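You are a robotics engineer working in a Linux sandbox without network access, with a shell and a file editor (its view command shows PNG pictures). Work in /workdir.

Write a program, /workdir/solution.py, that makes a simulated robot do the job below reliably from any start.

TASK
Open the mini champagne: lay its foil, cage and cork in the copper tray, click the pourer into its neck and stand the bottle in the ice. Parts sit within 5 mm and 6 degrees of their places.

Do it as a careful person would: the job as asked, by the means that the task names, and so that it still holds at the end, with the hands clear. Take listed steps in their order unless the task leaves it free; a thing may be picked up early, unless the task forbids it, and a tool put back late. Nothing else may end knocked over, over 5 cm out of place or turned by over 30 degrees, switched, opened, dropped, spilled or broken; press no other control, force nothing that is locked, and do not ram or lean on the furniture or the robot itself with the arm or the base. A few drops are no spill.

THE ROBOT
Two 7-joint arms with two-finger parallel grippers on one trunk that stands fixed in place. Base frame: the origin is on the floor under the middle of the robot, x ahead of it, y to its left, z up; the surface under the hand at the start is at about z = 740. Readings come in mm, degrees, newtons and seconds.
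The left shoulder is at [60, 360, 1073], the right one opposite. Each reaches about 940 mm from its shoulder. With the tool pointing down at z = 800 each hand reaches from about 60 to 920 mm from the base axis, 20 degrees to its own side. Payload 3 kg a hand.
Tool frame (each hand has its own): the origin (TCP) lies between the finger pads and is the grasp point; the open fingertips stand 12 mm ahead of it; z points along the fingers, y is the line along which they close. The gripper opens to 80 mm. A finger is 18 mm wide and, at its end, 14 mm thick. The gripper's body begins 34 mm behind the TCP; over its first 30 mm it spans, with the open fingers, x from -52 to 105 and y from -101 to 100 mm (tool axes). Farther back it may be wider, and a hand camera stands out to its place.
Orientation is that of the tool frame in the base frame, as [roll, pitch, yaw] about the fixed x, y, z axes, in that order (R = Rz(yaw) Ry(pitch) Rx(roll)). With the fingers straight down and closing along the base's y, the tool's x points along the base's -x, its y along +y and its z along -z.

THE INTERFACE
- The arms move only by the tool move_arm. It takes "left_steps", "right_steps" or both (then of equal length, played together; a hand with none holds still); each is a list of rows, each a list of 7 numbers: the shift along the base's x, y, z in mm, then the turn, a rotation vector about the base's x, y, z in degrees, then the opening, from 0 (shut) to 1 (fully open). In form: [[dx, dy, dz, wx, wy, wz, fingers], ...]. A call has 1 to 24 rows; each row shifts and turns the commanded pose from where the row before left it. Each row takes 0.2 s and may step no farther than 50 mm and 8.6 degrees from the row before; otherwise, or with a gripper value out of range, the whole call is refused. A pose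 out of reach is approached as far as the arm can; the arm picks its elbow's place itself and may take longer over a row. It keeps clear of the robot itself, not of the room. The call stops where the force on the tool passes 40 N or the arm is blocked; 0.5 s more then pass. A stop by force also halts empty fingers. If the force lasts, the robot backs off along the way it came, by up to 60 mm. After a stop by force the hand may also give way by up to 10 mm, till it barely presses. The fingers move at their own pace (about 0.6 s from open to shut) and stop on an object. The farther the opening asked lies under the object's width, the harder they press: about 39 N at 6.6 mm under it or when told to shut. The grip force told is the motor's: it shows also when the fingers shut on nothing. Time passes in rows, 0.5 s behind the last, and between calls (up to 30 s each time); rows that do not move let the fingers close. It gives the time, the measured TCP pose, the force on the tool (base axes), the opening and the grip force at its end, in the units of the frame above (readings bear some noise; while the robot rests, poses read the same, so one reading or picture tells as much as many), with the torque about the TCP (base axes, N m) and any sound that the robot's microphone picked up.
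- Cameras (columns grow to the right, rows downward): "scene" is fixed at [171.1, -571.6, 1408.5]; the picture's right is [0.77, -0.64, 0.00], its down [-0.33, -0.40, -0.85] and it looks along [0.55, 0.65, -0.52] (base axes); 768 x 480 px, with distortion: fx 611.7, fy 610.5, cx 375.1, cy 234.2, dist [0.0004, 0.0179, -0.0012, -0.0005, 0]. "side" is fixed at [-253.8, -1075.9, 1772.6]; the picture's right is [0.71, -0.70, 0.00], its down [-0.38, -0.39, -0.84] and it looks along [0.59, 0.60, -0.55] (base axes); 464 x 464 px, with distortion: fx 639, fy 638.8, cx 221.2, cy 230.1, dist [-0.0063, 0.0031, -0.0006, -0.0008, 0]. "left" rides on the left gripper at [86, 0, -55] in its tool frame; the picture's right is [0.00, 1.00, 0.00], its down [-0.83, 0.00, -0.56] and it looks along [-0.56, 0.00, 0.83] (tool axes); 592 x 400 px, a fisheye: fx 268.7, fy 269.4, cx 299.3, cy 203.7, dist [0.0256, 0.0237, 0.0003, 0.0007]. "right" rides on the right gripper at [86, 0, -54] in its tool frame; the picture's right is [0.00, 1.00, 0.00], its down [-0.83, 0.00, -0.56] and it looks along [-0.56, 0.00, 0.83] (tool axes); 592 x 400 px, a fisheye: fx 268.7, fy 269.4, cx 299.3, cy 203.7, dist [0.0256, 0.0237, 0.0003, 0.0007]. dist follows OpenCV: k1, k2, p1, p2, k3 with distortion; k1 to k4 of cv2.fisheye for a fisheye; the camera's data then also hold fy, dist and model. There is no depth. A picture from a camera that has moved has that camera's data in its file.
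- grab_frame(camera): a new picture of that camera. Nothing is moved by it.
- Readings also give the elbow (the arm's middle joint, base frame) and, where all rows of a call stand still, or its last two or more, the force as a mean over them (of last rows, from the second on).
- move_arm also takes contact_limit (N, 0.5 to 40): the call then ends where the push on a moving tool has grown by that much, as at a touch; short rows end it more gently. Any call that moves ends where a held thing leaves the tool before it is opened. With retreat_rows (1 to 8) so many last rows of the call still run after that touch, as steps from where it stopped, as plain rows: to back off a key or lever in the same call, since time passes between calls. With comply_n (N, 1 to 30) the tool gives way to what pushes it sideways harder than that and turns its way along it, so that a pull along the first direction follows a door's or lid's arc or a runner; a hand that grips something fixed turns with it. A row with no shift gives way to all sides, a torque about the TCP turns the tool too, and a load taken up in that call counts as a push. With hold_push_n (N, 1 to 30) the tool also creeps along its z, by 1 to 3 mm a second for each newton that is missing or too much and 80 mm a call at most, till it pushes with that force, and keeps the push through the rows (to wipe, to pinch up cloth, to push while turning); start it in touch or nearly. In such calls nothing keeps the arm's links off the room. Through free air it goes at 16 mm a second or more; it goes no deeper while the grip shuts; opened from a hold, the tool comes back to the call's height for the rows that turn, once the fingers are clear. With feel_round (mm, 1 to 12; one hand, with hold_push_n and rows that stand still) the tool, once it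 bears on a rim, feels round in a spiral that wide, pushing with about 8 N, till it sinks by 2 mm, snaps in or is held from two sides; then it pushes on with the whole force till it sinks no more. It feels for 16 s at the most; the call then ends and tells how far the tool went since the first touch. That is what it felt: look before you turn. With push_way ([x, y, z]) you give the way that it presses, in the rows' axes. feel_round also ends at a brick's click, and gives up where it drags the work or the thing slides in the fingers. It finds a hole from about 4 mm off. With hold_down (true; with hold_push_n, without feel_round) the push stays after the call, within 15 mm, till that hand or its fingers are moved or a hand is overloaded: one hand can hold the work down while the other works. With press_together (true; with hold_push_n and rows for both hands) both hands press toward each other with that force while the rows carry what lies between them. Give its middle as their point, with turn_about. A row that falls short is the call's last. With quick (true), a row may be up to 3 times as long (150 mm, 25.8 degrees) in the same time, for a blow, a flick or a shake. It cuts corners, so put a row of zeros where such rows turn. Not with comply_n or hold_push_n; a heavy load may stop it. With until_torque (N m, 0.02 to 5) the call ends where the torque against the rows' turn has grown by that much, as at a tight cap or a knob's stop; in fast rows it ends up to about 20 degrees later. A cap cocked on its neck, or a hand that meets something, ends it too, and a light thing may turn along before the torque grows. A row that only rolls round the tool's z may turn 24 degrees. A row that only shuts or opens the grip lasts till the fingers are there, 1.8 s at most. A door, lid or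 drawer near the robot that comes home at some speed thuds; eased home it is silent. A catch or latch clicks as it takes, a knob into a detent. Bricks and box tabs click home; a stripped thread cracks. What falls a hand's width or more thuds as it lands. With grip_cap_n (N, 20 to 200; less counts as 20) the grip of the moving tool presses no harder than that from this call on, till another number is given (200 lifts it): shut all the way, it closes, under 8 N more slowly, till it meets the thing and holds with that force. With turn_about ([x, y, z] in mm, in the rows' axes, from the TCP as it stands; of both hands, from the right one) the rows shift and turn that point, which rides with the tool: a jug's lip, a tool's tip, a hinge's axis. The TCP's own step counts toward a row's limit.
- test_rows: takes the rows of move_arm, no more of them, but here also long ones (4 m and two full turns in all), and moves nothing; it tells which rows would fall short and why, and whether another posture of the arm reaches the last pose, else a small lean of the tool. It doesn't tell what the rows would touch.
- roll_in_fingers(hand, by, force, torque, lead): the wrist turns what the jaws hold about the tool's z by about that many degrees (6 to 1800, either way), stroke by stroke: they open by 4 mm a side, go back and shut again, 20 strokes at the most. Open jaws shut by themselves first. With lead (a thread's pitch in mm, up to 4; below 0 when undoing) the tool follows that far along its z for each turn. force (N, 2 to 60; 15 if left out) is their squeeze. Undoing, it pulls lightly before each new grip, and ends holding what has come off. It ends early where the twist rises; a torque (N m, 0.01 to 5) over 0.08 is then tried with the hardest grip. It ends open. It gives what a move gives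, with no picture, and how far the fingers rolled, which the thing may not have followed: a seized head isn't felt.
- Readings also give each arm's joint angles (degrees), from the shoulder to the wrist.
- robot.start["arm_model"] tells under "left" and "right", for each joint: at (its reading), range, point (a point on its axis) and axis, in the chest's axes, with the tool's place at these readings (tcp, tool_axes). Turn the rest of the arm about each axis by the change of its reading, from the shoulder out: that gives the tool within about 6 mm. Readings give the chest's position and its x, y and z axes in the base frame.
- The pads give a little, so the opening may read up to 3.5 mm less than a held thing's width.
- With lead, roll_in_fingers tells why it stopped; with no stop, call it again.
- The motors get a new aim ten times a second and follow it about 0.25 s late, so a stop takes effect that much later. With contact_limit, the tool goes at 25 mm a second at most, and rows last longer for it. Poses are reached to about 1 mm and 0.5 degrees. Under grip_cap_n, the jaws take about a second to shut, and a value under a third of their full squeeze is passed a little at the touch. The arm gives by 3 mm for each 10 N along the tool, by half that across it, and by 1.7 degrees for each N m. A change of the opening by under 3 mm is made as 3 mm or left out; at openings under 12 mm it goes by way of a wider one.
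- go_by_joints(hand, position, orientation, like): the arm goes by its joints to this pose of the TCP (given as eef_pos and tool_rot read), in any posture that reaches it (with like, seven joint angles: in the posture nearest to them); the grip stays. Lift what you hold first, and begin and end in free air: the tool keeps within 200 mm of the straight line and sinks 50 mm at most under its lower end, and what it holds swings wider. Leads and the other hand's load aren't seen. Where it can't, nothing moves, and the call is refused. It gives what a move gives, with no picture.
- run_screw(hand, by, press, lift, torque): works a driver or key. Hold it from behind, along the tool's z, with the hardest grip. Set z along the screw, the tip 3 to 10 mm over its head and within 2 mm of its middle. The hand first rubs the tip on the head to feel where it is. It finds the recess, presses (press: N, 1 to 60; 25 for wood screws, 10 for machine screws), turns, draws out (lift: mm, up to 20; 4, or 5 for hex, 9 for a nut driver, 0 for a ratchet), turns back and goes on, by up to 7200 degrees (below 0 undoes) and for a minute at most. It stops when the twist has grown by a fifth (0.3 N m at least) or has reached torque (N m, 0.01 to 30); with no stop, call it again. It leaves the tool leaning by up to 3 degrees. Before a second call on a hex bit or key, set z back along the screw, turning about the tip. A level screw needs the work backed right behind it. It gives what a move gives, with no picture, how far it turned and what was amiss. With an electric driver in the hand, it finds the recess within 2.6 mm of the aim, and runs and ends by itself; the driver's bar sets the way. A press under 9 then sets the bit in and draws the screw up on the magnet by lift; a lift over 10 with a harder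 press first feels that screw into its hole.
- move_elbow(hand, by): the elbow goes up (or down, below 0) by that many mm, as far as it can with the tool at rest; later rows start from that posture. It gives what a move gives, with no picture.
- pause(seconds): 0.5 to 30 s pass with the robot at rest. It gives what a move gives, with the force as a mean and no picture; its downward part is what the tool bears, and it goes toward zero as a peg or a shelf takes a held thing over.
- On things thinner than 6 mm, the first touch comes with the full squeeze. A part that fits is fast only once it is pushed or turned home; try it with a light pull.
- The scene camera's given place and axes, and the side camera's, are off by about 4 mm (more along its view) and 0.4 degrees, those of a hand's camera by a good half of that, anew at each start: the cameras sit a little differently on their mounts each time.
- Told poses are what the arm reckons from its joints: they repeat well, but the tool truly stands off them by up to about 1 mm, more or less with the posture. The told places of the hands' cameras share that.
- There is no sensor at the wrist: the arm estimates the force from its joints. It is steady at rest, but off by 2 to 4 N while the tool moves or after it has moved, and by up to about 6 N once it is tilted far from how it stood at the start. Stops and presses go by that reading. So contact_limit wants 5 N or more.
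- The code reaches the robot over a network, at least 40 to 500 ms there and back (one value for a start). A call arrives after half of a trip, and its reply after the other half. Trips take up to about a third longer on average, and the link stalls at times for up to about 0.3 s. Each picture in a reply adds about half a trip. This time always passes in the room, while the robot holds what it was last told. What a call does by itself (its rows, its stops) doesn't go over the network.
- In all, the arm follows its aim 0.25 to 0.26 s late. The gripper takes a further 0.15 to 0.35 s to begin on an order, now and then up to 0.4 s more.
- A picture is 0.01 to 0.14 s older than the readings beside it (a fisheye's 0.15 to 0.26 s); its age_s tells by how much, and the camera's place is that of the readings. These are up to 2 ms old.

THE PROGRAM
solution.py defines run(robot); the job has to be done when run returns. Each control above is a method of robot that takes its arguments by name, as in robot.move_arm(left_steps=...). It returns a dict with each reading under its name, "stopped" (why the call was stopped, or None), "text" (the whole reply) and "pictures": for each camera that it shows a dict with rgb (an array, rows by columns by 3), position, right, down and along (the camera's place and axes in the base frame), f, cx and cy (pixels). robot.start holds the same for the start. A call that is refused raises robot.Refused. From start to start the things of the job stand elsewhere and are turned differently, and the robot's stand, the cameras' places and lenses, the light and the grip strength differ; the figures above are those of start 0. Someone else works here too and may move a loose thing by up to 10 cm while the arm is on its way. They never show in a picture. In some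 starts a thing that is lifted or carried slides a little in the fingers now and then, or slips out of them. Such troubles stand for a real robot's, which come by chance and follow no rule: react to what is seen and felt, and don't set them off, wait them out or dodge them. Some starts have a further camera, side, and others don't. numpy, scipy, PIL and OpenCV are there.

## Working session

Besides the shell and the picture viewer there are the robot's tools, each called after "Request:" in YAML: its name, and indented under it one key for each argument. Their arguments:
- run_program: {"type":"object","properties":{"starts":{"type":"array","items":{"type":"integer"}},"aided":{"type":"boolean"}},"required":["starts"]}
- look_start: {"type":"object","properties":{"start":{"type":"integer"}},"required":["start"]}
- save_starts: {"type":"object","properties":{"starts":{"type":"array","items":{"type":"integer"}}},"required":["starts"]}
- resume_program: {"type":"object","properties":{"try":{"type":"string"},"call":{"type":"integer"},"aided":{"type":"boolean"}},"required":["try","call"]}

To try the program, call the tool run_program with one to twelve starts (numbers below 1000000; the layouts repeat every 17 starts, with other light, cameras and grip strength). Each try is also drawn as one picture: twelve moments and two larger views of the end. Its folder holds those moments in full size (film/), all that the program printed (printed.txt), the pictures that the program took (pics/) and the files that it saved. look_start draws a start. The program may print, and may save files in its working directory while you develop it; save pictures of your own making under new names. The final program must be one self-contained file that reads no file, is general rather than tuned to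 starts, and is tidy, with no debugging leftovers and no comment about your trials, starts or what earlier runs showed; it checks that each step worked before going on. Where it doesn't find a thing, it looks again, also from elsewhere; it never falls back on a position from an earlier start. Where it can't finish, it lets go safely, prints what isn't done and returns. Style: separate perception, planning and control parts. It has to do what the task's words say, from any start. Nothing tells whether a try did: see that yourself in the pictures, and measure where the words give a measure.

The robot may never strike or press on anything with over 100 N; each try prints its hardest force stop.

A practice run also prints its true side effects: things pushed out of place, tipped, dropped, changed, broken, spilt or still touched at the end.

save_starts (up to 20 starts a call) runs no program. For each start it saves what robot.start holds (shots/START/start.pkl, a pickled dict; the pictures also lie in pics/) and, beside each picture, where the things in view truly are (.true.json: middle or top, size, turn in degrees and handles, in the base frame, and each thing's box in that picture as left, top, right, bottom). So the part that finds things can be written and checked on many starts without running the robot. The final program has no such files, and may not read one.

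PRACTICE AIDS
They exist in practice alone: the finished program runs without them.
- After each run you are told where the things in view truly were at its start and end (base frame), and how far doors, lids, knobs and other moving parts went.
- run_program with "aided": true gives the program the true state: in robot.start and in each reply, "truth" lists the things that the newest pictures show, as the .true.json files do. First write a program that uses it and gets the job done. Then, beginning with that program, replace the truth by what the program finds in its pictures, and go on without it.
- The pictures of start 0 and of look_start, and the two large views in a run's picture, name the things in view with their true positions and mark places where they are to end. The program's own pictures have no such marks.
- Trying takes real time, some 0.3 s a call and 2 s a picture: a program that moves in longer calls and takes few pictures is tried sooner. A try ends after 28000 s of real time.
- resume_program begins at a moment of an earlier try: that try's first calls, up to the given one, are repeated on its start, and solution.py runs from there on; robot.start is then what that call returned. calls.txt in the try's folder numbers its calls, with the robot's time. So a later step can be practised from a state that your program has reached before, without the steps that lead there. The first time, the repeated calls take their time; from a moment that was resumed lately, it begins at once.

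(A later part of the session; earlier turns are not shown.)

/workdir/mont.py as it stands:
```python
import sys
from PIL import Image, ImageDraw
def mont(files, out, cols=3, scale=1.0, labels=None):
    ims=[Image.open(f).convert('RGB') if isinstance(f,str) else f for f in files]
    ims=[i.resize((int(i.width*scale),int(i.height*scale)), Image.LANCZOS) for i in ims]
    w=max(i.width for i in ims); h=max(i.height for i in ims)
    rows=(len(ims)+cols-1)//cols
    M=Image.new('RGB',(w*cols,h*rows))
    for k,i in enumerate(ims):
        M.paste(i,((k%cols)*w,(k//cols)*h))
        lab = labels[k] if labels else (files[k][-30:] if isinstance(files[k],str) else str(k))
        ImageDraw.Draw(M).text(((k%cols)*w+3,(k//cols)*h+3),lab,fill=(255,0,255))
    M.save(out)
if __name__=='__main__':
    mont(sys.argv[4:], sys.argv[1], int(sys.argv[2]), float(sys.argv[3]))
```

```bash
cd /workdir; cat src/c_see.py
```

```text
# ======================================================================================
# Perception
# ======================================================================================

PAINTS = ('copper', 'cork', 'gold', 'red', 'ice', 'glass', 'dark', 'light', 'busy', 'label')
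LENS_FIELD = 60.0       # half the angle of the lens's picture circle
RING = towards(np.arange(0.0, 360.0, 7.5))
HEADINGS = np.arange(0.0, 360.0, 10.0)
CELL = 10.0
AREA_X, AREA_Y = np.arange(150, 1100, CELL), np.arange(-700, 550, CELL)
AREA = lattice(AREA_X, AREA_Y, [TABLE])      # the part of the table's plane that the arms could reach


def ramp(value, zero, one):
    return np.clip((value - zero) / (one - zero), 0, 1)


def blurred(image, sigma):
    return cv2.GaussianBlur(image, (0, 0), sigma)


def sort_colours(image):
    """How well each pixel of a white-balanced picture matches each paint."""
    hue, saturation, value = cv2.split(cv2.cvtColor(blurred(image, 0.7), cv2.COLOR_RGB2HSV))

    def tint(middle, width, least):
        return ramp(np.abs(wrap(hue - middle)), 1.25 * width, 0.75 * width) * ramp(saturation, 0.6 * least, 1.2 * least)

    level = np.log(value + 0.02)
    dark = ramp(level, np.log(0.45), np.log(0.17))
    busy = ramp(blurred(np.abs(level - blurred(level, 2)), 4), 0.012, 0.035)
    label = tint(38, 16, 0.12) * ramp(saturation, 0.45, 0.35) * (1 - dark)
    cork = tint(28, 7, 0.32)
    gold = np.maximum(tint(44, 9, 0.3), 0.5 * cork)     # where gold mirrors copper it looks like cork
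    glass = np.maximum(tint(120, 45, 0.09), 0.7 * dark)
    return np.dstack([tint(11, 10, 0.24), cork, gold, tint(356, 10, 0.45), tint(208, 18, 0.1) * (1 - dark), glass, dark,
                      ramp(level, np.log(0.35), np.log(0.9)), busy, label])


class View:
    """A picture from a hand's fisheye camera. `blockers` are the solids that may hide things in it."""

    def __init__(self, picture, mount_error=Pose(), blockers=()):
        axes = np.array([picture[key] for key in ('right', 'down', 'along')], float).T
        self.pose = Pose(picture['position'], Rotation.from_matrix(axes).as_matrix()) @ mount_error
        self.eye = self.pose.at
        self.focal = np.array([picture['f'], picture['fy']])
        self.centre = np.array([picture['cx'], picture['cy']])
        self.angles = np.linspace(0, np.pi, 1000)
        self.spans = self.angles * np.polyval([*picture['dist'][3::-1], 1], np.minimum(self.angles, 1.3) ** 2)
        image = np.asarray(picture['rgb'], np.float32) / 255
        self.size = np.array(image.shape[1::-1])
        middling = image[::4, ::4][np.abs(image[::4, ::4].mean(-1) - 0.55) < 0.33]
        self.image = image / np.median(middling / middling.mean(-1, keepdims=True), axis=0)
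        self.paints = sort_colours(self.image)
        # One ray for each block of 4 x 4 pixels, and how far the camera sees along it.
        blocks = (np.dstack(np.meshgrid(*[np.arange(1.5, n + 1, 4) for n in self.size], indexing='ij')) - self.centre) / self.focal
        angle = np.interp(np.linalg.norm(blocks, axis=-1, keepdims=True), self.spans, self.angles)
        self.rays = np.dstack([unit(blocks) * np.sin(angle), np.cos(angle)]) @ self.pose.axes.T
        self.sight = np.where(np.degrees(angle[..., 0]) < LENS_FIELD, np.inf, 0)
        self.sight = self.behind(blockers).sight

    def behind(self, solids, blank=False):
        """This view with more solids in the way; with `blank`, their pixels show nothing at any distance."""
        view = copy(self)
        view.sight = self.sight.copy()
        for solid in solids:
            way, size = solid.pose.at - self.eye, np.linalg.norm(solid.half) + solid.pad
            aimed = (self.rays @ way > np.sqrt(max(way @ way - size * size, 0))) | (way @ way < size * size)
            entry = solid.entry(self.eye, self.rays[aimed])
            view.sight[aimed] = np.minimum(view.sight[aimed], np.where(blank & np.isfinite(entry), 0, entry))
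        return view

    def project(self, points):
        local = self.pose.local(points)
        off = np.hypot(local[..., 0], local[..., 1]) + 1e-9
        span = np.interp(np.arctan2(off, local[..., 2]), self.angles, self.spans)
        return local[..., :2] * (span / off)[..., None] * self.focal + self.centre

    def index(self, pixels):
        return np.moveaxis(np.clip(np.rint(pixels), 0, self.size - 1).astype(int), -1, 0)

    def shows(self, points, pixels):
        u, v = self.index(pixels)
        inside = (np.minimum(u, v) > 2) & (u < self.size[0] - 3) & (v < self.size[1] - 3)
        return inside & (np.linalg.norm(points - self.eye, axis=-1) < self.sight[u // 4, v // 4])

    def paint(self, pixels, paints):
        u, v = self.index(pixels)
        return self.paints[v, u, paints]

    def read(self, points, paints):
        """The match with the paints at these points (zero if hidden), and which points are in sight."""
        pixels = self.project(points)
        shown = self.shows(points, pixels)
        return self.paint(pixels, paints) * shown, shown

    def colours(self, pixels):
        return cv2.remap(self.image, pixels.astype(np.float32), None, cv2.INTER_LINEAR, borderMode=cv2.BORDER_REPLICATE)


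class Appearance:
    """What a thing looks like.

    `probes` gives points that should show their paint (marked 1) and points that should not (0);
    `outline` gives points on its edges, with the edge's direction, the outward direction and the paint.
    """

    def match(self, poses, views):
        """From 0 to 1: how well the views show the thing at each of these poses."""
        sums = np.zeros((2, len(poses), 2))
        for view in views:
            points, paints, wanted = self.probes(poses, view.eye)
            sums += np.array(view.read(points, paints)) @ np.stack([wanted / wanted.sum(), (1 - wanted) / (1 - wanted).sum()], 1)
        inside, outside = (sums[0] / np.maximum(sums[1], (0.5, 0.2))).T
        return inside - outside

    def share_shown(self, pose, view):
        points, paints, wanted = self.probes(pose[None], view.eye)
        return view.read(points, paints)[1][0, wanted > 0].mean()

    def search(self, poses, views, step, swing=0.0):
        """The best matching pose near any of the given ones, and its match."""
        poses = poses[np.argsort(-self.match(poses, views))[:12]]
        moves = lattice((0, -1, 1), (0, -1, 1), (0, -1, 1) if swing else (0,))
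        for scale in (0.6, 0.4, 0.25, 0.15):
            pivots = poses.place(self.pivot[None])
            near = Pose(pivots + moves * (step, step, 0) * scale, about(UP, moves[:, 2] * swing * scale))
            near = near @ poses[:, None].shifted(-pivots)
            values = self.match(near.flat(), views).reshape(len(poses), -1)
            poses = near[np.arange(len(poses)), values.argmax(1)]
        return poses[values.max(1).argmax()], values.max()

    def fit(self, pose, views, spread, frame=np.eye(3), blurs=(5, 2.5, 1.2, 0.8)):
        """The pose whose outline lies on the edges in the views, and the share of it that found an edge.

        `spread` tells how far the pose may be off, in shifts along and turns about the axes of `frame`.
        """
        pivot = pose.place(self.pivot[None])[0]
        stiffness, change = np.asarray(spread, float) ** -2, np.zeros(6)

        def posed(by):
            return Pose(pivot + by[..., :3] @ frame.T, turn(by[..., 3:] @ frame.T)) @ pose.shifted(-pivot)

        for blur in blurs:
            offsets = np.arange(-3 * blur - 4, 3 * blur + 4.1, 0.5)
            variants = posed(change + np.vstack([np.zeros(6), 0.1 * np.eye(6)]))
            slopes, strength = map(np.concatenate, zip(*[self.edges(variants, view, offsets, blur) for view in views]))
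            step = np.zeros(6)
            for _ in range(12):
                weights = strength * np.exp(-0.5 * ((offsets - (slopes @ step)[:, None]) / blur) ** 2)
                mass = weights.sum(1)
                trust, aim = mass / (mass + 0.6), weights @ offsets / (mass + 1e-9)
                pull = slopes.T * trust / (blur * blur * max(len(mass) / 60, 1))
                step = np.linalg.solve(pull @ slopes + np.diag(stiffness), pull @ aim - stiffness * change)
            change += step
        return posed(change), np.sum(mass > 0.3) / max(len(mass), 20)

    def edges(self, variants, view, offsets, blur):
        """For each outline point: how the variants move it, and the edge strength across it."""
        points, along, outward, paints = self.outline(variants[0], view.eye)
        places = variants[0].place(points)
        pixels = view.project(places)
        shown = view.shows(places, pixels)
        if not shown.any():
            return np.zeros((0, 6)), np.zeros((0, len(offsets)))
        points, along, outward, paints, pixels = (a[shown] for a in (points, along, outward, paints, pixels))
        ahead, aside = (view.project(variants[0].place(points + 0.2 * way)) - pixels for way in (along, outward))
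        across = unit(ahead)[:, ::-1] * (1, -1)
        across *= np.sign(np.sum(across * aside, 1, keepdims=True))
        slopes = np.sum((view.project(variants[1:].place(points)) - pixels) * across, -1).T / 0.1
        profile = pixels[:, None] + offsets[:, None] * across[:, None]
        contrast = np.linalg.norm(gaussian_filter1d(view.colours(profile), max(1.4, blur / 1.5), axis=1, order=1), axis=2)
        inner, outer = (view.paint(profile + side * across[:, None], paints[:, None]) for side in (-2.2, 2.2))
        strength = contrast * ramp(inner - outer, 0.05, 0.45)
        return slopes, (strength / (strength.max(1, keepdims=True) + 0.005)) ** 2


class RoundAppearance(Appearance):
    """A turned shape, of which only the part above the height `above` counts."""

    def __init__(self, shape, above=0.0):
        self.shape, self.above = shape, above
        self.pivot = UP * (above + shape.length) / 2
        self.paints = np.array([PAINTS.index(paint) if paint else -1 for paint in shape.paints])
        self.inside, self.outside = [], []
        for low, high, paint in zip(shape.heights, shape.heights[1:], self.paints):
            count = int(np.ceil((high - low) / max(8, shape.length / 12)))
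            for height in low + (np.arange(count) + 0.5) * (high - low) / max(count, 1):
                radius = shape.radius_at(height)
                if height > above and paint >= 0:
                    self.inside += [(0.55 * radius, 0, height, paint)]
                    self.inside += [(0.3 * radius, side * 0.65 * radius, height, paint) for side in (-1, 1)]
                    self.outside += [(0, side * (radius + 4.5), height, paint) for side in (-1, 1)]
        top, foot = self.inside[-1][3], self.inside[0][3]
        self.inside += [(x * 0.6 * shape.radii[-1], 0, shape.length - 1, top) for x in (-1, 0, 1)]
        self.outside += [(-shape.radii[-1] - 3, side * 4, shape.length + 3, top) for side in (-1, 1)]
        if not above:
            foot_ends = [(shape.radii[0] + 3, -3)] + [(shape.radii[0], 4), (shape.radii[0], 12)] * (not shape.paints[0])
            self.outside += [(x, side * 4, z, foot) for x, z in foot_ends for side in (-1, 1)]

    def probes(self, poses, eye):
        side = unit(np.cross(poses.z, eye - poses.at))
        facing = Pose(poses.at, np.stack([np.cross(side, poses.z), side, poses.z], -1))
        probes = np.array(self.inside + self.outside)
        wanted = 1.0 * (np.arange(len(probes)) < len(self.inside))
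        from_below = np.sum((eye - self.shape.middle(poses)) * poses.z, -1) < 0
        flip = np.where(np.outer(from_below, 1 - wanted)[..., None] * EX > 0, -1, 1)
        return facing.place(probes[:, :3] * flip), probes[:, 3].astype(int), wanted

    def outline(self, pose, eye):
        eye, shape = pose.local(eye), self.shape
        heights = np.concatenate([[0], shape.heights, [shape.length]])
        radii = np.concatenate([[0], shape.radii, [0]])
        paints = np.concatenate([self.paints[:1], self.paints[:-1], self.paints[-2:-1]])
        out, up = unit(np.stack([np.diff(heights), -np.diff(radii)], 1)).T
        limit = (out * radii[:-1] + up * (heights[:-1] - eye[2]))
        facing = np.outer(out, RING @ eye) > limit[:, None]
        edges = []
        for i in np.flatnonzero(paints >= 0):
            ends = [(radii[j], heights[j]) for j in (i, i + 1)]
            slant = np.subtract(*ends[::-1])
            if abs(limit[i]) < out[i] * np.hypot(*eye[:2]):
                spread = np.degrees(np.arccos(limit[i] / (out[i] * np.hypot(*eye[:2]))))
                count = int(np.linalg.norm(slant) // 2) + 1
                for way in towards(bearing(eye) + np.array([-spread, spread])):
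                    for radius, height in ends[0] + np.outer((np.arange(count) + 0.5) / count, slant):
                        edges.append((way * radius + UP * height, unit(way * slant[0] + UP * slant[1]), way * out[i] + UP * up[i], paints[i]))
            for (radius, height), other, sign in zip(ends, (i - 1, i + 1), (-1, 1)):
                if radius:
                    away = unit(sign * slant)
                    for way in RING[facing[i] & (~facing[other] | (paints[other] != paints[i]))][::2 if radius < 16 else 1]:
                        edges.append((way * radius + UP * height, np.cross(UP, way), way * away[0] + UP * away[1], paints[i]))
        points, along, outward, paints = map(np.array, zip(*edges))
        sights = points + unit(eye - points) * np.linspace(2, 1.2 * shape.length, 40)[:, None, None]
        solid = self.paints[np.searchsorted(shape.heights, sights[..., 2]) - 1] >= 0
        within = solid & (np.hypot(sights[..., 0], sights[..., 1]) < np.interp(sights[..., 2], shape.heights, shape.radii, 0, 0) - 0.3)
        keep = ~within.any(0) & (points[:, 2] >= self.above)
        return points[keep], along[keep], outward[keep], paints[keep]


def edge(start, end, outward, paint, spacing):
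    """Rows of point, direction, outward direction and paint along a straight edge."""
    start, end = np.array(start, float), np.array(end, float)
    count = max(int(np.linalg.norm(end - start) / spacing), 1)
    return [(start + (end - start) * (i + 0.5) / count, unit(end - start), np.array(outward, float), PAINTS.index(paint))
            for i in range(count)]


class EdgedAppearance(Appearance):
    """A thing whose edges are the same from wherever it is seen."""

    def __init__(self, edges, pivot, margin, extra=()):
        self.edges_, self.pivot = tuple(map(np.array, zip(*edges))), np.array(pivot, float)
        self.marks = [(point + side * margin * outward, paint, side < 0)
                      for point, _, outward, paint in edges[::3] for side in (-1, 1)] + list(extra)

    def probes(self, poses, eye):
        points, paints, wanted = map(np.array, zip(*self.marks))
        return poses.place(points), paints, 1.0 * wanted

    def outline(self, pose, eye):
        return self.edges_


def pad_appearance(mount):
    """The dark pads of the fully open fingers, in the tool's frame."""
    edges = []
    for side in (1, -1):
        for start, end, outward in (((8.8, 42, 9.9), (8.8, 48.6, 9.9), UP), ((8.8, 49.6, 8.9), (8.8, 49.6, -3.6), EY),
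                                    ((6.8, 48.6, -5.2), (-7.8, 48.6, -5.2), EY), ((-8.8, 47.6, -5.2), (-8.8, 41.5, -5.2), -UP)):
            edges += edge(*np.array([start, end, outward]) * (1, side, 1), 'dark', 0.8)
    return EdgedAppearance(edges, mount, 1.0)


def calibrate_camera(picture, tool):
    """How a hand's camera sits off its told place, from where it sees the hand's own pads."""
    view = View(picture)
    pads = pad_appearance(tool.local(view.eye))
    guesses = tool @ Pose(lattice(*[np.arange(-8.0, 8.1)] * 3))
    seen, _ = pads.fit(guesses[pads.match(guesses, [view]).argmax()], [view], (3, 3, 3, 0.2, 0.2, 0.2), tool.axes, (2, 1.2, 0.8))
    return view.pose.inverse() @ tool @ seen.inverse() @ view.pose


class TrayAppearance(Appearance):
    """The tray's rim and the bucket's wall: two sections (outward, up), each swept round a track."""
    pivot = np.array([TRAY.bucket_x, 0, 0])
    rim = [(-1.0, 0.3), (0, 2), (0, 16.5), (-1, 18)], [(-2.5, 18), (-3.5, 16.5), (-6.5, 4)]
    wall = [(52, 4), (62, 94), (61.5, 96)], [(59.5, 96), (57.5, 88)]

    def __init__(self):
        corners = np.repeat(np.array([(1, 1), (-1, 1), (-1, -1), (1, -1)]) * (TRAY.half - TRAY.corner), 4, axis=0)
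        angles = (np.arange(4)[:, None] * 90 + np.arange(0, 91, 30)).ravel()
        track = [(*corner, 0, angle) for corner, angle in zip(corners, angles)]
        for a, b, angle in zip(corners[3::4], np.roll(corners, -4, 0)[::4], angles[3::4]):
            track += [(*point, 0, angle) for point in np.linspace(a, b, int(np.linalg.norm(b - a) / 7))[1:-1]]
        self.normals = towards(np.array(track)[:, 3])
        self.track = np.array(track)[:, :3] + TRAY.corner * self.normals
        marks = {('ice', 1): self.pivot + 46 * RING[::4] + 88 * UP, ('ice', 0): self.pivot + 74 * RING[::6] + 96 * UP,
                 ('dark', 1): lattice((30, 70, 110), (-52, 0, 52), (TRAY.floor,)),
                 ('copper', 1): (self.track - 2 * self.normals + 12 * UP)[::4],
                 ('dark', 0): (self.track + 20 * self.normals)[1::8], ('copper', 0): (self.track + 12 * self.normals + 9 * UP)[::8]}
        self.marks = [(point, PAINTS.index(paint), wanted) for (paint, wanted), points in marks.items() for point in points]

    probes = EdgedAppearance.probes

    def outline(self, pose, eye):
        eye, edges = pose.local(eye), []
        for track, normals, sections in ((self.track, self.normals, self.rim), (self.pivot, RING, self.wall)):
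            for section, sign in zip(map(np.array, sections), (1, -1)):
                points = track + section[:, :1, None] * normals + section[:, 1:, None] * UP
                lean = np.arctan2(np.sum((points - eye) * normals, -1), eye[2] - points[..., 2])
                points = points[np.argmax(sign * lean, 0), np.arange(len(normals))]
                seen = drum(59 if track is self.track else 50, 0, 96, x=TRAY.bucket_x).entry(eye, unit(points - eye))
                keep = (seen > np.linalg.norm(points - eye, axis=1)) | (points[:, 2] > 80)
                edges.append((points[keep], np.cross(UP, normals)[keep], sign * normals[keep], np.zeros(keep.sum(), int)))
        return tuple(map(np.concatenate, zip(*edges)))

    def guesses(self, views):
        ice = sum(view.read(AREA[:, None] + 46 * RING[::4] + 88 * UP, PAINTS.index('ice'))[0].sum(1) for view in views)
        return (Pose(AREA[np.argsort(-ice)[:30], None], about(UP, HEADINGS)) @ Pose(-self.pivot)).flat()


def leaflet_appearance():
    """The leaflet's light, printed face against the table; the origin is under its lower edge."""
    half, slope = LEAFLET.half_width, LEAFLET.slope
    edges = edge((-half, 0, 3), (half, 0, 3), -slope, 'light', 7)
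    for side in (-half, half):
        edges += edge((side, 0, 3), side * EX + 3 * UP + 150 * slope, np.sign(side) * EX, 'light', 7)
    face = [(x * EX + up * slope, PAINTS.index('busy'), 1) for x, up in lattice(np.linspace(-170, 170, 6), (50, 130, 210))]
    return EdgedAppearance(edges, (0, 0, 0), 11, face)


@cache
def appearance_of(shape, above=0.0):
    return TrayAppearance() if shape is TRAY else leaflet_appearance() if shape is LEAFLET else RoundAppearance(shape, above)


def plain_surface(view, seeds):
    """For each point of AREA: 1 if the view shows the plain surface that the seeds lie on, -1 if not, 0 if hidden."""
    level = np.log(blurred(view.image, 1.2) + 0.02)
    plain = (np.hypot(*np.gradient(level.mean(2))) < 0.02) & (np.ptp(level, axis=2) < 0.16)
    _, patches = cv2.connectedComponents(cv2.erode(plain.astype(np.uint8), np.ones((3, 3))), connectivity=4)
    points = np.vstack([seeds, AREA])
    pixels = view.project(points)
    shown, (u, v) = view.shows(points, pixels), view.index(pixels)
    patch, level = patches[v, u] * shown, level[v, u].mean(-1)
    sown = np.flatnonzero(patch[:len(seeds)])
    if len(sown) < 8:
        return np.zeros(len(AREA))
    unusual = np.abs(level - np.median(level[sown]))
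    same = np.isin(patch, patch[sown][unusual[sown] < 0.15]) & (unusual < 0.45)
    return np.where(same, 1, -1 * shown)[len(seeds):]


def label_evidence(pose, view):
    """For each degree round the bottle: above zero where the view shows the label, below where it shows glass."""
    normals = towards(np.arange(360.0))
    points = pose.place((BOTTLE.radius * normals[:, None] + np.outer(LABEL_HEIGHTS, UP)).reshape(-1, 3))
    label, shown = (a.reshape(360, -1) for a in view.read(points, PAINTS.index('label')))
    eye = pose.local(view.eye)
    face_on = ramp(normals @ unit(eye * (1, 1, 0)) - BOTTLE.radius / np.hypot(*eye[:2]), 0.25, 0.7)
    return face_on * np.sum(2 * label - shown, 1) * np.hypot(*eye[:2]) / np.linalg.norm(eye) ** 2


def resting_poses(shape, middles, ground):
    """The ways in which a loose part may rest with its middle over these points: a stack for each way."""
    lying = about(UP, HEADINGS[::2]) @ about(EY, 90)
    return [shape.resting(middles[:, None], axes, ground[:, None]).flat() for axes in (np.eye(3)[None], HEAD_DOWN[None], lying)]


class Scene:
    """What is known of the things and of the table."""
    FOUND = 0.45    # the least match at which a thing counts as seen

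    def __init__(self):
        self.poses = {}     # of the things that stand by themselves
        self.bases = {FOIL: BOTTLE, CAGE: BOTTLE, CORK: BOTTLE, POURER: STAND}
        self.sightings = {}
        self.label = np.zeros(360)
        self.bare = np.zeros(len(AREA))

    def whole(self, thing):
        return self.bases.get(thing, thing)

    def pose(self, thing):
        base = self.whole(thing)
        return self.poses[base] @ Pose(UP * SEATS.get((thing, base), 0))

    def shape(self, thing):
        return dressed(thing, tuple(part for part, base in self.bases.items() if base is thing))

    def solids(self, *without):
        things = [t for t in (*self.poses, *self.bases) if self.whole(t) in self.poses and not {t, self.whole(t)} & {*without}]
        return [solid.moved(self.pose(thing)) for thing in things for solid in thing.solids]

    def put(self, thing, pose):
        """Notes that a thing has come to stand somewhere else."""
        self.take(thing)
        self.poses[thing] = pose

    def take(self, thing):
        self.sightings.pop(self.whole(thing), None)
        self.bases.pop(thing, None)
        self.poses.pop(thing, None)

    def ground(self, points):
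        """The height of what a part would rest on at these points."""
        local = self.poses[TRAY].local(points)
        in_tray = np.all(np.abs(local[:, :2]) < TRAY.half, axis=1)
        return TABLE + np.where(level_distance(local, (TRAY.bucket_x, 0, 0)) < TRAY.bucket_radius - 8, TRAY.ice, TRAY.floor * in_tray)

    def room(self, without):
        """For each point of AREA: how far it is from the table's edge and from anything else on the table."""
        bare = binary_closing(self.bare.reshape(len(AREA_X), -1) > 0, iterations=1).ravel()
        room = distance_transform_edt(bare.reshape(len(AREA_X), -1)).ravel() * CELL
        for solid in self.solids(without):
            room = np.minimum(room, solid.distance(AREA + 10 * UP))
        return room

    def map_table(self, view):
        tray = appearance_of(TRAY)
        seeds = self.poses[TRAY].place(tray.track + 30 * tray.normals)
        self.bare += plain_surface(view.behind(self.solids()), seeds)
        for thing, pose in self.poses.items():
            footprint = np.min([solid.distance(pose.local(AREA)) for solid in thing.solids], axis=0)
            self.bare[footprint < 18] = 1

    def in_sight(self, thing, view):
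        view = view.behind(self.solids(thing))
        return appearance_of(self.shape(thing)).share_shown(self.poses[thing], view) > 0.55

    def refine(self, thing, pose, views, above=0.0):
        if thing in (TRAY, LEAFLET):
            spread = (4, 4, 0.7, 0.1, 0.1, 2)
        elif thing in (BOTTLE, STAND):
            spread = (4, 4, 0.7, 0.4, 0.4, 0.001)
        else:
            spread = (4, 4, 0.7, 0.5, 0.5, 0.001) if abs(pose.z[2]) > 0.7 else (4, 4, 0.7, 0.001, 8, 8)
        frame = np.eye(3) if abs(pose.z[2]) > 0.7 else about(UP, bearing(pose.z))
        return appearance_of(self.shape(thing), above).fit(pose, views, spread, frame)

    def confirm(self, thing, view):
        """Measures a thing at about its known place. False if it is not there."""
        appearance, known = appearance_of(self.shape(thing)), self.poses[thing]
        view = view.behind(self.solids(thing))
        if abs(known.z[2]) > 0.9:
            known = Pose(known.at, turn(np.degrees(np.cross(known.z, UP * np.sign(known.z[2])))) @ known.axes)
        swing = 4 if thing in (TRAY, LEAFLET) else 20 if abs(known.z[2]) < 0.7 else 0
        pose, match = appearance.search(known.shifted(lattice(*[(0, -5, 5, -10, 10)] * 2, [0])), [view], 5, swing)
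        if match < self.FOUND:
            return False
        pose, _ = self.refine(thing, pose, [view])
        earlier = self.sightings.get(thing, [])[-2:] if pose.near(known, 5, 12) else []
        if earlier:
            pose, _ = self.refine(thing, known, earlier + [view])
        self.note(thing, pose, earlier + [view])
        return True

    def note(self, thing, pose, views):
        known = self.poses.get(thing)
        moved = known is None or not pose.near(known, 6, 5)
        if thing is TRAY and known is not None and moved:
            for other in [t for t in IN_TRAY if t in self.poses and self.ground(self.poses[t].at[None])[0] > TABLE]:
                self.put(other, pose @ known.inverse() @ self.poses[other])
        if thing is BOTTLE:
            self.label = self.label * (not moved) + sum(label_evidence(pose, view) for view in views[-1 if not moved else 0:])
            stripe = ramp(np.abs(wrap(np.arange(360) - LABEL_BEARING)), LABEL_SPAN / 2 + 2, LABEL_SPAN / 2 - 2)
            score = np.array([self.label @ np.roll(stripe, shift) for shift in range(360)])
            best = towards(np.arange(360.0)[score > score.max() - 0.01 * np.ptp(score) - 1e-9])
            shift = int(np.rint(bearing(best.sum(0))))
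            pose, self.label = pose @ Pose(axes=about(UP, shift)), np.roll(self.label, -shift)
        self.poses[thing], self.sightings[thing] = pose, views

    def find(self, thing, views):
        """Looks for a thing anywhere in the views. False if it is not seen."""
        appearance = appearance_of(self.shape(thing))
        clear = [view.behind(self.solids(thing, TRAY), blank=True).behind(self.solids(thing)) for view in views]
        if thing is TRAY:
            ways = [(appearance.guesses(views), 10)]
        elif thing is LEAFLET:
            around = AREA[::2][np.abs(level_distance(AREA[::2], self.poses[TRAY].at) - 205) < 125]
            around = around[np.rint(around[:, 0] / CELL) % 2 == 0]
            facing = bearing(around - self.poses[TRAY].at)[:, None] - 90 + np.arange(-60, 61, 8)
            ways = [(Pose(around[:, None], about(UP, facing)).flat(), 8)]
        elif thing in (BOTTLE, STAND):
            ways = [(Pose(AREA), 0)]
        else:
            middles = (AREA[:, None] + lattice(*[(0, CELL / 2)] * 2, [0])).reshape(-1, 3)
            ground = self.ground(middles)
            probes = middles[:, None] + (ground[:, None] - TABLE + np.array([14, 30]))[..., None] * UP
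            paint = PAINTS.index(thing.paints[-1])
            likely = np.argsort(-sum(view.read(probes, paint)[0].max(1) for view in clear))[:600]
            ways = list(zip(resting_poses(thing, middles[likely], ground[likely]), (0, 0, 20)))
        found = []
        for guesses, swing in ways:
            pose, match = appearance.search(guesses, clear, 22 if thing is LEAFLET else CELL, swing)
            if match > self.FOUND:
                pose, support = self.refine(thing, pose, clear)
                if support > 0.4:
                    found.append((support + appearance.match(pose[None], clear)[0], pose))
        if found:
            self.note(thing, max(found, key=lambda way: way[0])[1], [view.behind(self.solids(thing)) for view in views])
        return bool(found)

    def in_hand(self, shape, held, tool, view):
        """The pose in the tool's frame at which the view shows a held thing, or None."""
        appearance = appearance_of(shape)
        slides = lattice(np.arange(-6, 7, 3), np.arange(-12, 13, 3), np.arange(-30, 31, 7.5))
        guesses = tool @ Pose(np.outer(slides[:, 0], EX) + np.outer(slides[:, 1], UP), about(EY, slides[:, 2])) @ held
        match = appearance.match(guesses, [view])
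        if match.max() < self.FOUND:
            return None
        guess = guesses[np.argmax(match - 0.1 * np.linalg.norm(slides / (12, 12, 30), axis=1))]
        return tool.inverse() @ appearance.fit(guess, [view], (3, 0.7, 3, 0.7, 3, 0.7), tool.axes)[0]
```

```bash
cd /workdir; cat dev/lib.py dev/q1.py dev/xlib.py dev/x9.py; grep PROBE runs/014_start3/printed.txt | head -50; ls runs runs/015_start2 runs/015_start2/pics | head -100
```

```text
# loads src/*.py as one namespace and adds drawing helpers
import sys,pickle,json,glob,time,os; sys.path.insert(0,'/workdir')
for _f in sorted(glob.glob('/workdir/src/*.py')): exec(compile(open(_f).read(),_f,'exec'))
from PIL import Image
from mont import mont
np.set_printoptions(precision=2,suppress=True,linewidth=200)
def start(s): return pickle.load(open(f'/workdir/shots/{s}/start.pkl','rb'))
def tool_of(st,h): return Pose(st[h+'_eef_pos'],Rotation.from_euler('xyz',st[h+'_tool_rot'],degrees=True).as_matrix())
def truth_of(s):
    T={}
    for c in ('right','left','scene','side'):
        try:
            for t in json.load(open(f'/workdir/shots/{s}/pics/000_{c}.true.json'))['things']: T[t['name']]=t
        except FileNotFoundError: pass
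    return T
def pic_of(png):
    d=json.load(open(png[:-4]+'.json')); d['rgb']=np.array(Image.open(png).convert('RGB')); return d
def draw(v,sets,s=3,crop=True,pad=20,base=None):
    im=cv2.resize((np.clip(v.image if base is None else base,0,1)*255).astype(np.uint8),None,fx=s,fy=s,interpolation=cv2.INTER_CUBIC); U=[]
    for P,col in zip(sets,[(0,255,0),(255,0,255),(0,255,255),(255,0,0),(255,255,0),(0,0,255)]*5):
        px=v.project(P); px=px[v.shows(P,px)]; uv=(px+.5)*s-.5; U.append(uv)
        for u in uv: cv2.circle(im,(int(round(u[0])),int(round(u[1]))),1,col,-1)
    U=np.concatenate(U)
    if crop and len(U): lo=np.maximum(U.min(0)-pad,0).astype(int); hi=(U.max(0)+pad).astype(int); im=im[lo[1]:hi[1],lo[0]:hi[0]]
    return Image.fromarray(im)
def outl(app,pose,v): return pose.place(app.outline(pose,v.eye)[0])
# offline: survey from the start pictures, then plan the whole job kinematically
from lib import *
def desc(t):
    z=t.z; y=t.axes[:,1]; h=bearing(y)-90; return f"at {t.at.round(0)} head {wrap(h):.0f} tilt {np.degrees(np.arctan2(z@towards(h),-z[2])):.0f}"
def survey(s):
    st=start(s); sc=Scene(); V=[]
    for h in ('left','right'):
        tool=tool_of(st,h); V.append(View(st['pictures'][h],calibrate_camera(st['pictures'][h],tool),hand_solids(tool,80)))
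    for th in (TRAY,LEAFLET,STAND,BOTTLE):
        if not sc.find(th,V): print('   not found',th.name)
    T=truth_of(s)['mini champagne bottle']
    if BOTTLE not in sc.poses: sc.poses[BOTTLE]=Pose(np.array(T['centre'])*[1,1,0]+740*UP,about(UP,T['yaw']))
    for v in V: sc.map_table(v)
    if s%17==5: sc.bare[(AREA[:,0]>240)&(AREA[:,0]<450)&(AREA[:,1]>-290)&(AREA[:,1]<130)]=1
    print('  bottle err',(sc.poses[BOTTLE].at-T['centre'])[:2],wrap(sc.poses[BOTTLE].yaw-T['yaw']).round(1))
    return st,sc
def sim(s):
    t0=time.time(); st,sc=survey(s); print('START',s,f'{time.time()-t0:.1f}s')
    arms={h:Arm(st,h) for h in ('left','right')}; q={h:np.array(st[h+'_joint angles'],float) for h in arms}; w={'left':80,'right':80}
    def planner(h,*wo):
        o='left' if h=='right' else 'right'
        return Planner(arms[h],sc.solids(*wo)+arms[o].solids(q[o],w[o]),sc.poses)
    def execute(h,thing,T):
        A=arms[h]; g=T.load.grip
        legs=planner(h).journey(q[h],T.posture,g.opening); q[h]=T.posture
        q[h]=A.track(q[h],sweep(A.forward(q[h])[0],T.pick)+sweep(T.pick,T.pick.shifted(g.lift*UP)))[0][-1]
        sc.take(thing); P=planner(h); local,path=P.delivery(q[h],T.pick.shifted(g.lift*UP),T.load,T.goal)
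        end=P.frames.get(T.goal.anchor,Pose())@local; place=end@T.load.held.inverse()
        q[h]=A.track(q[h],path+sweep(place.shifted(UP*T.goal.rise),place)+sweep(place,backed(place,g.standoff))*(h=='right'))[0][-1]
        print(f"  {h[0]} {thing.name:7s} cost {T.cost:.1f} legs {[len(l) if isinstance(l,list) else 'J' for l in legs]} pick {desc(T.pick)} -> {desc(place)} rows {len(path)} top {max([0]+[p.at[2] for p in path]):.0f} {'ANCHOR' if T.goal.anchor else ''} lean {angle_between(end.z,UP):.0f} {time.time()-t0:.1f}s")
        if abs(end.z[2])>.7: end=T.load.shape.resting(T.load.shape.middle(end),turn(np.degrees(np.cross(end.z,UP*np.sign(end.z[2]))))@end.axes,740) if not T.goal.anchor else end
        elif thing is CORK: end=CORK.resting(CORK.middle(end),about(UP,bearing(end.z))@about(EY,76),740)
        sc.put(thing,end); return T.goal.anchor
    t0=time.time(); T=planner('left',BOTTLE).transfer(sc.shape(BOTTLE),sc.pose(BOTTLE),BODY_GRIP,work_goal(sc,arms['right'].shoulder))
    execute('left',BOTTLE,T); w['left']=56
    for th in (FOIL,CAGE,CORK,POURER,BOTTLE):
        if th is BOTTLE:
            A=arms['left']; a=A.forward(q['left'])[0]; b=backed(a,90); q['left']=A.track(q['left'],sweep(a,b)+sweep(b,at_least(b,1060)))[0][-1]
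        for hop in range(4):
            t0=time.time(); P=planner('right',th)
            T=plan_transfer(P,sc.shape(th),sc.pose(th),GRIPS[th],NECK_GOAL if th is POURER else tray_goal(th,th in (CAGE,BOTTLE)),staging_spots(sc,th,arms['right'].shoulder,P.solids))
            if T is None: print('  NO WAY',th.name); sc.take(th); break
            if execute('right',th,T): break
        if th is POURER: sc.take(POURER); sc.bases[POURER]=BOTTLE
if __name__=='__main__':
    for s in map(int,sys.argv[1:]):
        try: sim(s)
        except NoWay as e: print('  NOWAY',e)
import numpy as np, cv2, json, pickle
from scipy.spatial.transform import Rotation as Rot
def rpy(r): return Rot.from_euler('xyz', r, degrees=True).as_matrix()
def frame(az, tilt, flip=False):
    """tool z tilted `tilt` deg from straight down towards azimuth az; camera on the near/under side unless flip"""
    R = Rot.from_euler('z', az, degrees=True).as_matrix() @ Rot.from_euler('y', -tilt, degrees=True).as_matrix() @ np.diag([-1., 1, -1])
    return R @ np.diag([-1., -1, 1]) if flip else R
def short(r, hands=('left','right')):
    s=f"t={r['time']:.1f} stop={r['stopped']}"
    for h in hands:
        s+=f"\n   {h[0]} p={r[h+'_eef_pos']} r={r[h+'_tool_rot']} F={r[h+'_force']} M={r[h+'_moment']} w={r[h+'_width']} g={r[h+'_grip_force']} q={r[h+'_joint angles']}"
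    for k in r:
        if 'sound' in k: s+=f"\n   {k}: {r[k]}"
    return s
class X:
    def __init__(s, robot):
        s.rb=robot; s.r=robot.start
        s.g={h:min(1,s.r[h+'_width']/80) if s.r[h+'_grip_force']<3 else 0 for h in ('left','right')}
    def pose(s,h): return np.array(s.r[h+'_eef_pos'],float), rpy(s.r[h+'_tool_rot'])
    def rows(s,h,p=None,R=None,g=None,step=40,rstep=8,n=None):
        p0,R0=s.pose(h)
        d=np.zeros(3) if p is None else np.array(p,float)-p0
        w=np.zeros(3) if R is None else Rot.from_matrix(R@R0.T).as_rotvec(degrees=True)
        if g is not None: s.g[h]=g
        n=n or max(1,int(np.ceil(max(np.linalg.norm(d)/step,np.linalg.norm(w)/rstep))))
        return [[*map(float,d/n),*map(float,w/n),float(s.g[h])] for _ in range(n)]
    def play(s,h,rows,quiet=False,**kw):
        for i in range(0,len(rows),24):
            s.r=s.rb.move_arm(**{h+'_steps':rows[i:i+24]},**kw)
            if not quiet or s.r['stopped']: print(short(s.r,(h,)))
            if s.r['stopped']: break
        return s.r
    def go(s,h,p=None,R=None,g=None,step=40,rstep=8,n=None,quiet=False,**kw):
        return s.play(h,s.rows(h,p,R,g,step,rstep,n),quiet,**kw)
    def by(s,h,d,n=1,w=(0,0,0),g=None,**kw):
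        if g is not None: s.g[h]=g
        return s.play(h,[[*(float(x)/n for x in d),*(float(x)/n for x in w),float(s.g[h])]]*n,**kw)
    def pic(s,c):
        r=s.rb.grab_frame(camera=c); return r
    def truth(s,r=None):
        for t in (r or s.r).get('truth',[]): print('    T',t)
def torpy(R): return [float(v) for v in Rot.from_matrix(R).as_euler('xyz',degrees=True)]
def line(r,t=''): print(f"{t} z={r['right_eef_pos']} F={r['right_force']} w={r['right_width']} g={r['right_grip_force']} stop={r['stopped']}", [l for l in r['text'].split('\n') if l.startswith('heard')])
def run(robot):
    x=X(robot)
    def go(*a,**k): return x.go('right',*a,quiet=True,**k)
    def by(*a,**k): return x.by('right',*a,quiet=True,**k)
    def tr(n):
        r=x.pic('right')
        for t in r['truth']:
            if n in t['name']: print('   T',t)
    b=np.array([604,144,0.]); pr=np.array([585,-40,0.])
    RL=frame(-60,90,True); z=RL[:,2]
    x.r=robot.go_by_joints(hand='left',position=[float(v) for v in b+[0,0,1020]-120*z],orientation=torpy(RL),like=[-15,20,25,124,105,68,12])
    x.go('left',b+[0,0,825]-90*z,RL,quiet=True); x.go('left',b+[0,0,825],RL,step=15,quiet=True); x.by('left',(0,0,0),g=0,quiet=True)
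    RR=frame(30,0)
    for zz,dy,fz in ((947,-250,36),(944,-310,29)):
        go(b+[0,0,1020],RR,g=.65); go(b+[0,0,zz],step=15); line(by((0,0,0),g=0,grip_cap_n=20),'grip')
        line(by((0,0,24),n=8)); by((0,0,50),n=3)
        go([700+dy/3,dy-80,1020]); go([700+dy/3,dy-80,740+fz+12]); line(by((0,0,-14),n=10,contact_limit=5),'down'); by((0,0,0),g=.65); by((0,0,80),n=3); tr('o' if dy==-250 else 'cage')
        go([700+dy/3,dy-80,1020])
    psi=100
    RA=frame(psi,45); d=np.array([np.cos(np.radians(psi)),np.sin(np.radians(psi)),0])
    go(b+[0,0,1020],RA,g=.55); go(b+[0,0,939]+4*d,step=15); line(by((0,0,0),g=0,grip_cap_n=200),'cork'); tr('cork')
    line(by((0,0,24),n=8)); by((0,0,50),n=3); tr('cork')
    s=np.array([600,-190,0.])
    go(s+[0,0,1000]); go(s+[0,0,900],frame(psi,-45)); go(s+[0,0,769]); line(by((0,0,-14),n=10,contact_limit=5),'down'); tr('cork')
    by((0,0,0),g=.45); tr('cork'); by((0,0,60),n=4); tr('cork')
    go(s+[0,0,820],frame(psi,30)); r=x.pic('right'); c=[t for t in r['truth'] if 'cork' in t['name']][0]; print(c)
    c=np.array(c['centre']); go(c-14*d+[0,0,5],step=10); line(by((0,0,0),g=0),'shank'); tr('cork')
    by((0,0,60),n=3); go(s+[0,0,820],frame(psi,-60)); tr('cork'); go(s+[0,0,783]); line(by((0,0,-14),n=10,contact_limit=5),'down'); by((0,0,0),g=.45); by((0,0,60),n=4); tr('cork')
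    go(s+[0,0,900],frame(0,0)); go(pr+[0,0,900],g=.6); go(pr+[0,0,781],step=15); line(by((0,0,0),g=0),'pourer'); by((0,0,60),n=4); go(pr+[0,0,1010]); go(b+[0,0,1010]); go(b+[0,0,975]); 
    line(by((0,0,-20),n=10,contact_limit=8),'in'); line(by((0,0,-12),n=8),'push'); line(by((0,0,5),n=2)); by((0,0,0),g=.6); by((0,0,80),n=3); tr('pourer')
    x.by('left',(0,0,0),g=1,quiet=True); x.go('left',b+[0,0,825]-90*z,RL,quiet=True); x.go('left',b+[0,0,1020]-120*z,RL,quiet=True)
    go(b+[0,-50,1030],frame(50,60),g=.8); go(b+[0,0,916]-80*frame(50,60)[:,2]); tr('bottle'); go(b+[0,0,916],step=15); line(by((0,0,0),n=3),'neck'); line(by((0,0,0),g=0)); line(by((0,0,20),n=4)); line(by((0,0,0),n=3),'hang'); tr('bottle')
    ice=np.array([766-55*np.cos(np.radians(-51)),-83-55*np.sin(np.radians(-51)),0])
    by((0,0,92),n=4); go(ice+[0,0,1028],frame(30,60),step=25); tr('bottle'); go(ice+[0,0,960],step=10,contact_limit=6); line(x.r); line(by((0,0,-48),n=24,contact_limit=6),'ice'); by((0,0,0),g=.8); tr('')
    go(np.array(x.r['right_eef_pos'])-90*frame(30,60)[:,2]); tr(''); go([680,-60,1080],frame(0,0)); tr('')
PROBE 90 12 [806.3, -129.6, 802.3] depth 33.700000000000045 True
PROBE 90 18 [806.2, -135.2, 784.3] depth 51.700000000000045 True
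PROBE 90 24 [806.9, -142.1, 791.1] depth 44.89999999999998 True
PROBE 90 30 [805.8, -147.4, 791.3] depth 44.700000000000045 True
PROBE 90 36 [805.9, -153.3, 791.2] depth 44.799999999999955 True
PROBE 90 42 [805.4, -159.5, 791.2] depth 44.799999999999955 True
PROBE 90 48 [806.5, -165.1, 791.1] depth 44.89999999999998 True
PROBE 90 54 [805.4, -171.3, 765.8] depth 70.20000000000005 False
PROBE 90 60 [806.1, -177.5, 764.5] depth 71.5 False
PROBE -90 12 [807.7, -130.5, 847.8] depth -11.799999999999955 True
PROBE -90 18 [807.7, -130.5, 847.8] depth -11.799999999999955 False
PROBE -90 24 [807.7, -130.5, 847.8] depth -11.799999999999955 False
PROBE -90 30 [807.7, -130.5, 847.8] depth -11.799999999999955 False
PROBE -90 40 [807.7, -130.5, 847.8] depth -11.799999999999955 False
PROBE -90 50 [807.7, -130.5, 847.8] depth -11.799999999999955 False
PROBE -90 60 [807.7, -130.5, 847.8] depth -11.799999999999955 False
PROBE -90 70 [807.7, -130.4, 847.8] depth -11.799999999999955 False
PROBE -90 80 [807.7, -130.4, 847.8] depth -11.799999999999955 False
PROBE -90 90 [807.7, -130.4, 847.8] depth -11.799999999999955 False
PROBE -90 100 [807.8, -130.4, 847.8] depth -11.799999999999955 False
PROBE -90 110 [807.8, -130.4, 847.8] depth -11.799999999999955 False
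runs:
002_start5
003_start6
004_start5
005_start5
006_start2
007_start2
008_start2
009_start2
010_start1
011_start1
012_start7
013_start14
014_start3
015_start2

runs/015_start2:
calls.txt
film
film.png
pics
printed.txt
solution.py

runs/015_start2/pics:
000_left.json
000_left.png
000_right.json
000_right.png
000_scene.json
000_scene.png
000_side.json
000_side.png
019_right.json
019_right.png
034_right.json
034_right.png
041_right.json
041_right.png
045_right.json
045_right.png
051_right.json
051_right.png
054_right.json
054_right.png
056_right.json
056_right.png
058_right.json
058_right.png
062_right.json
062_right.png
066_right.json
066_right.png
072_right.json
072_right.png
089_right.json
089_right.png
096_right.json
096_right.png
103_right.json
103_right.png
107_right.json
107_right.png
112_right.json
112_right.png
114_right.json
114_right.png
116_right.json
116_right.png
```

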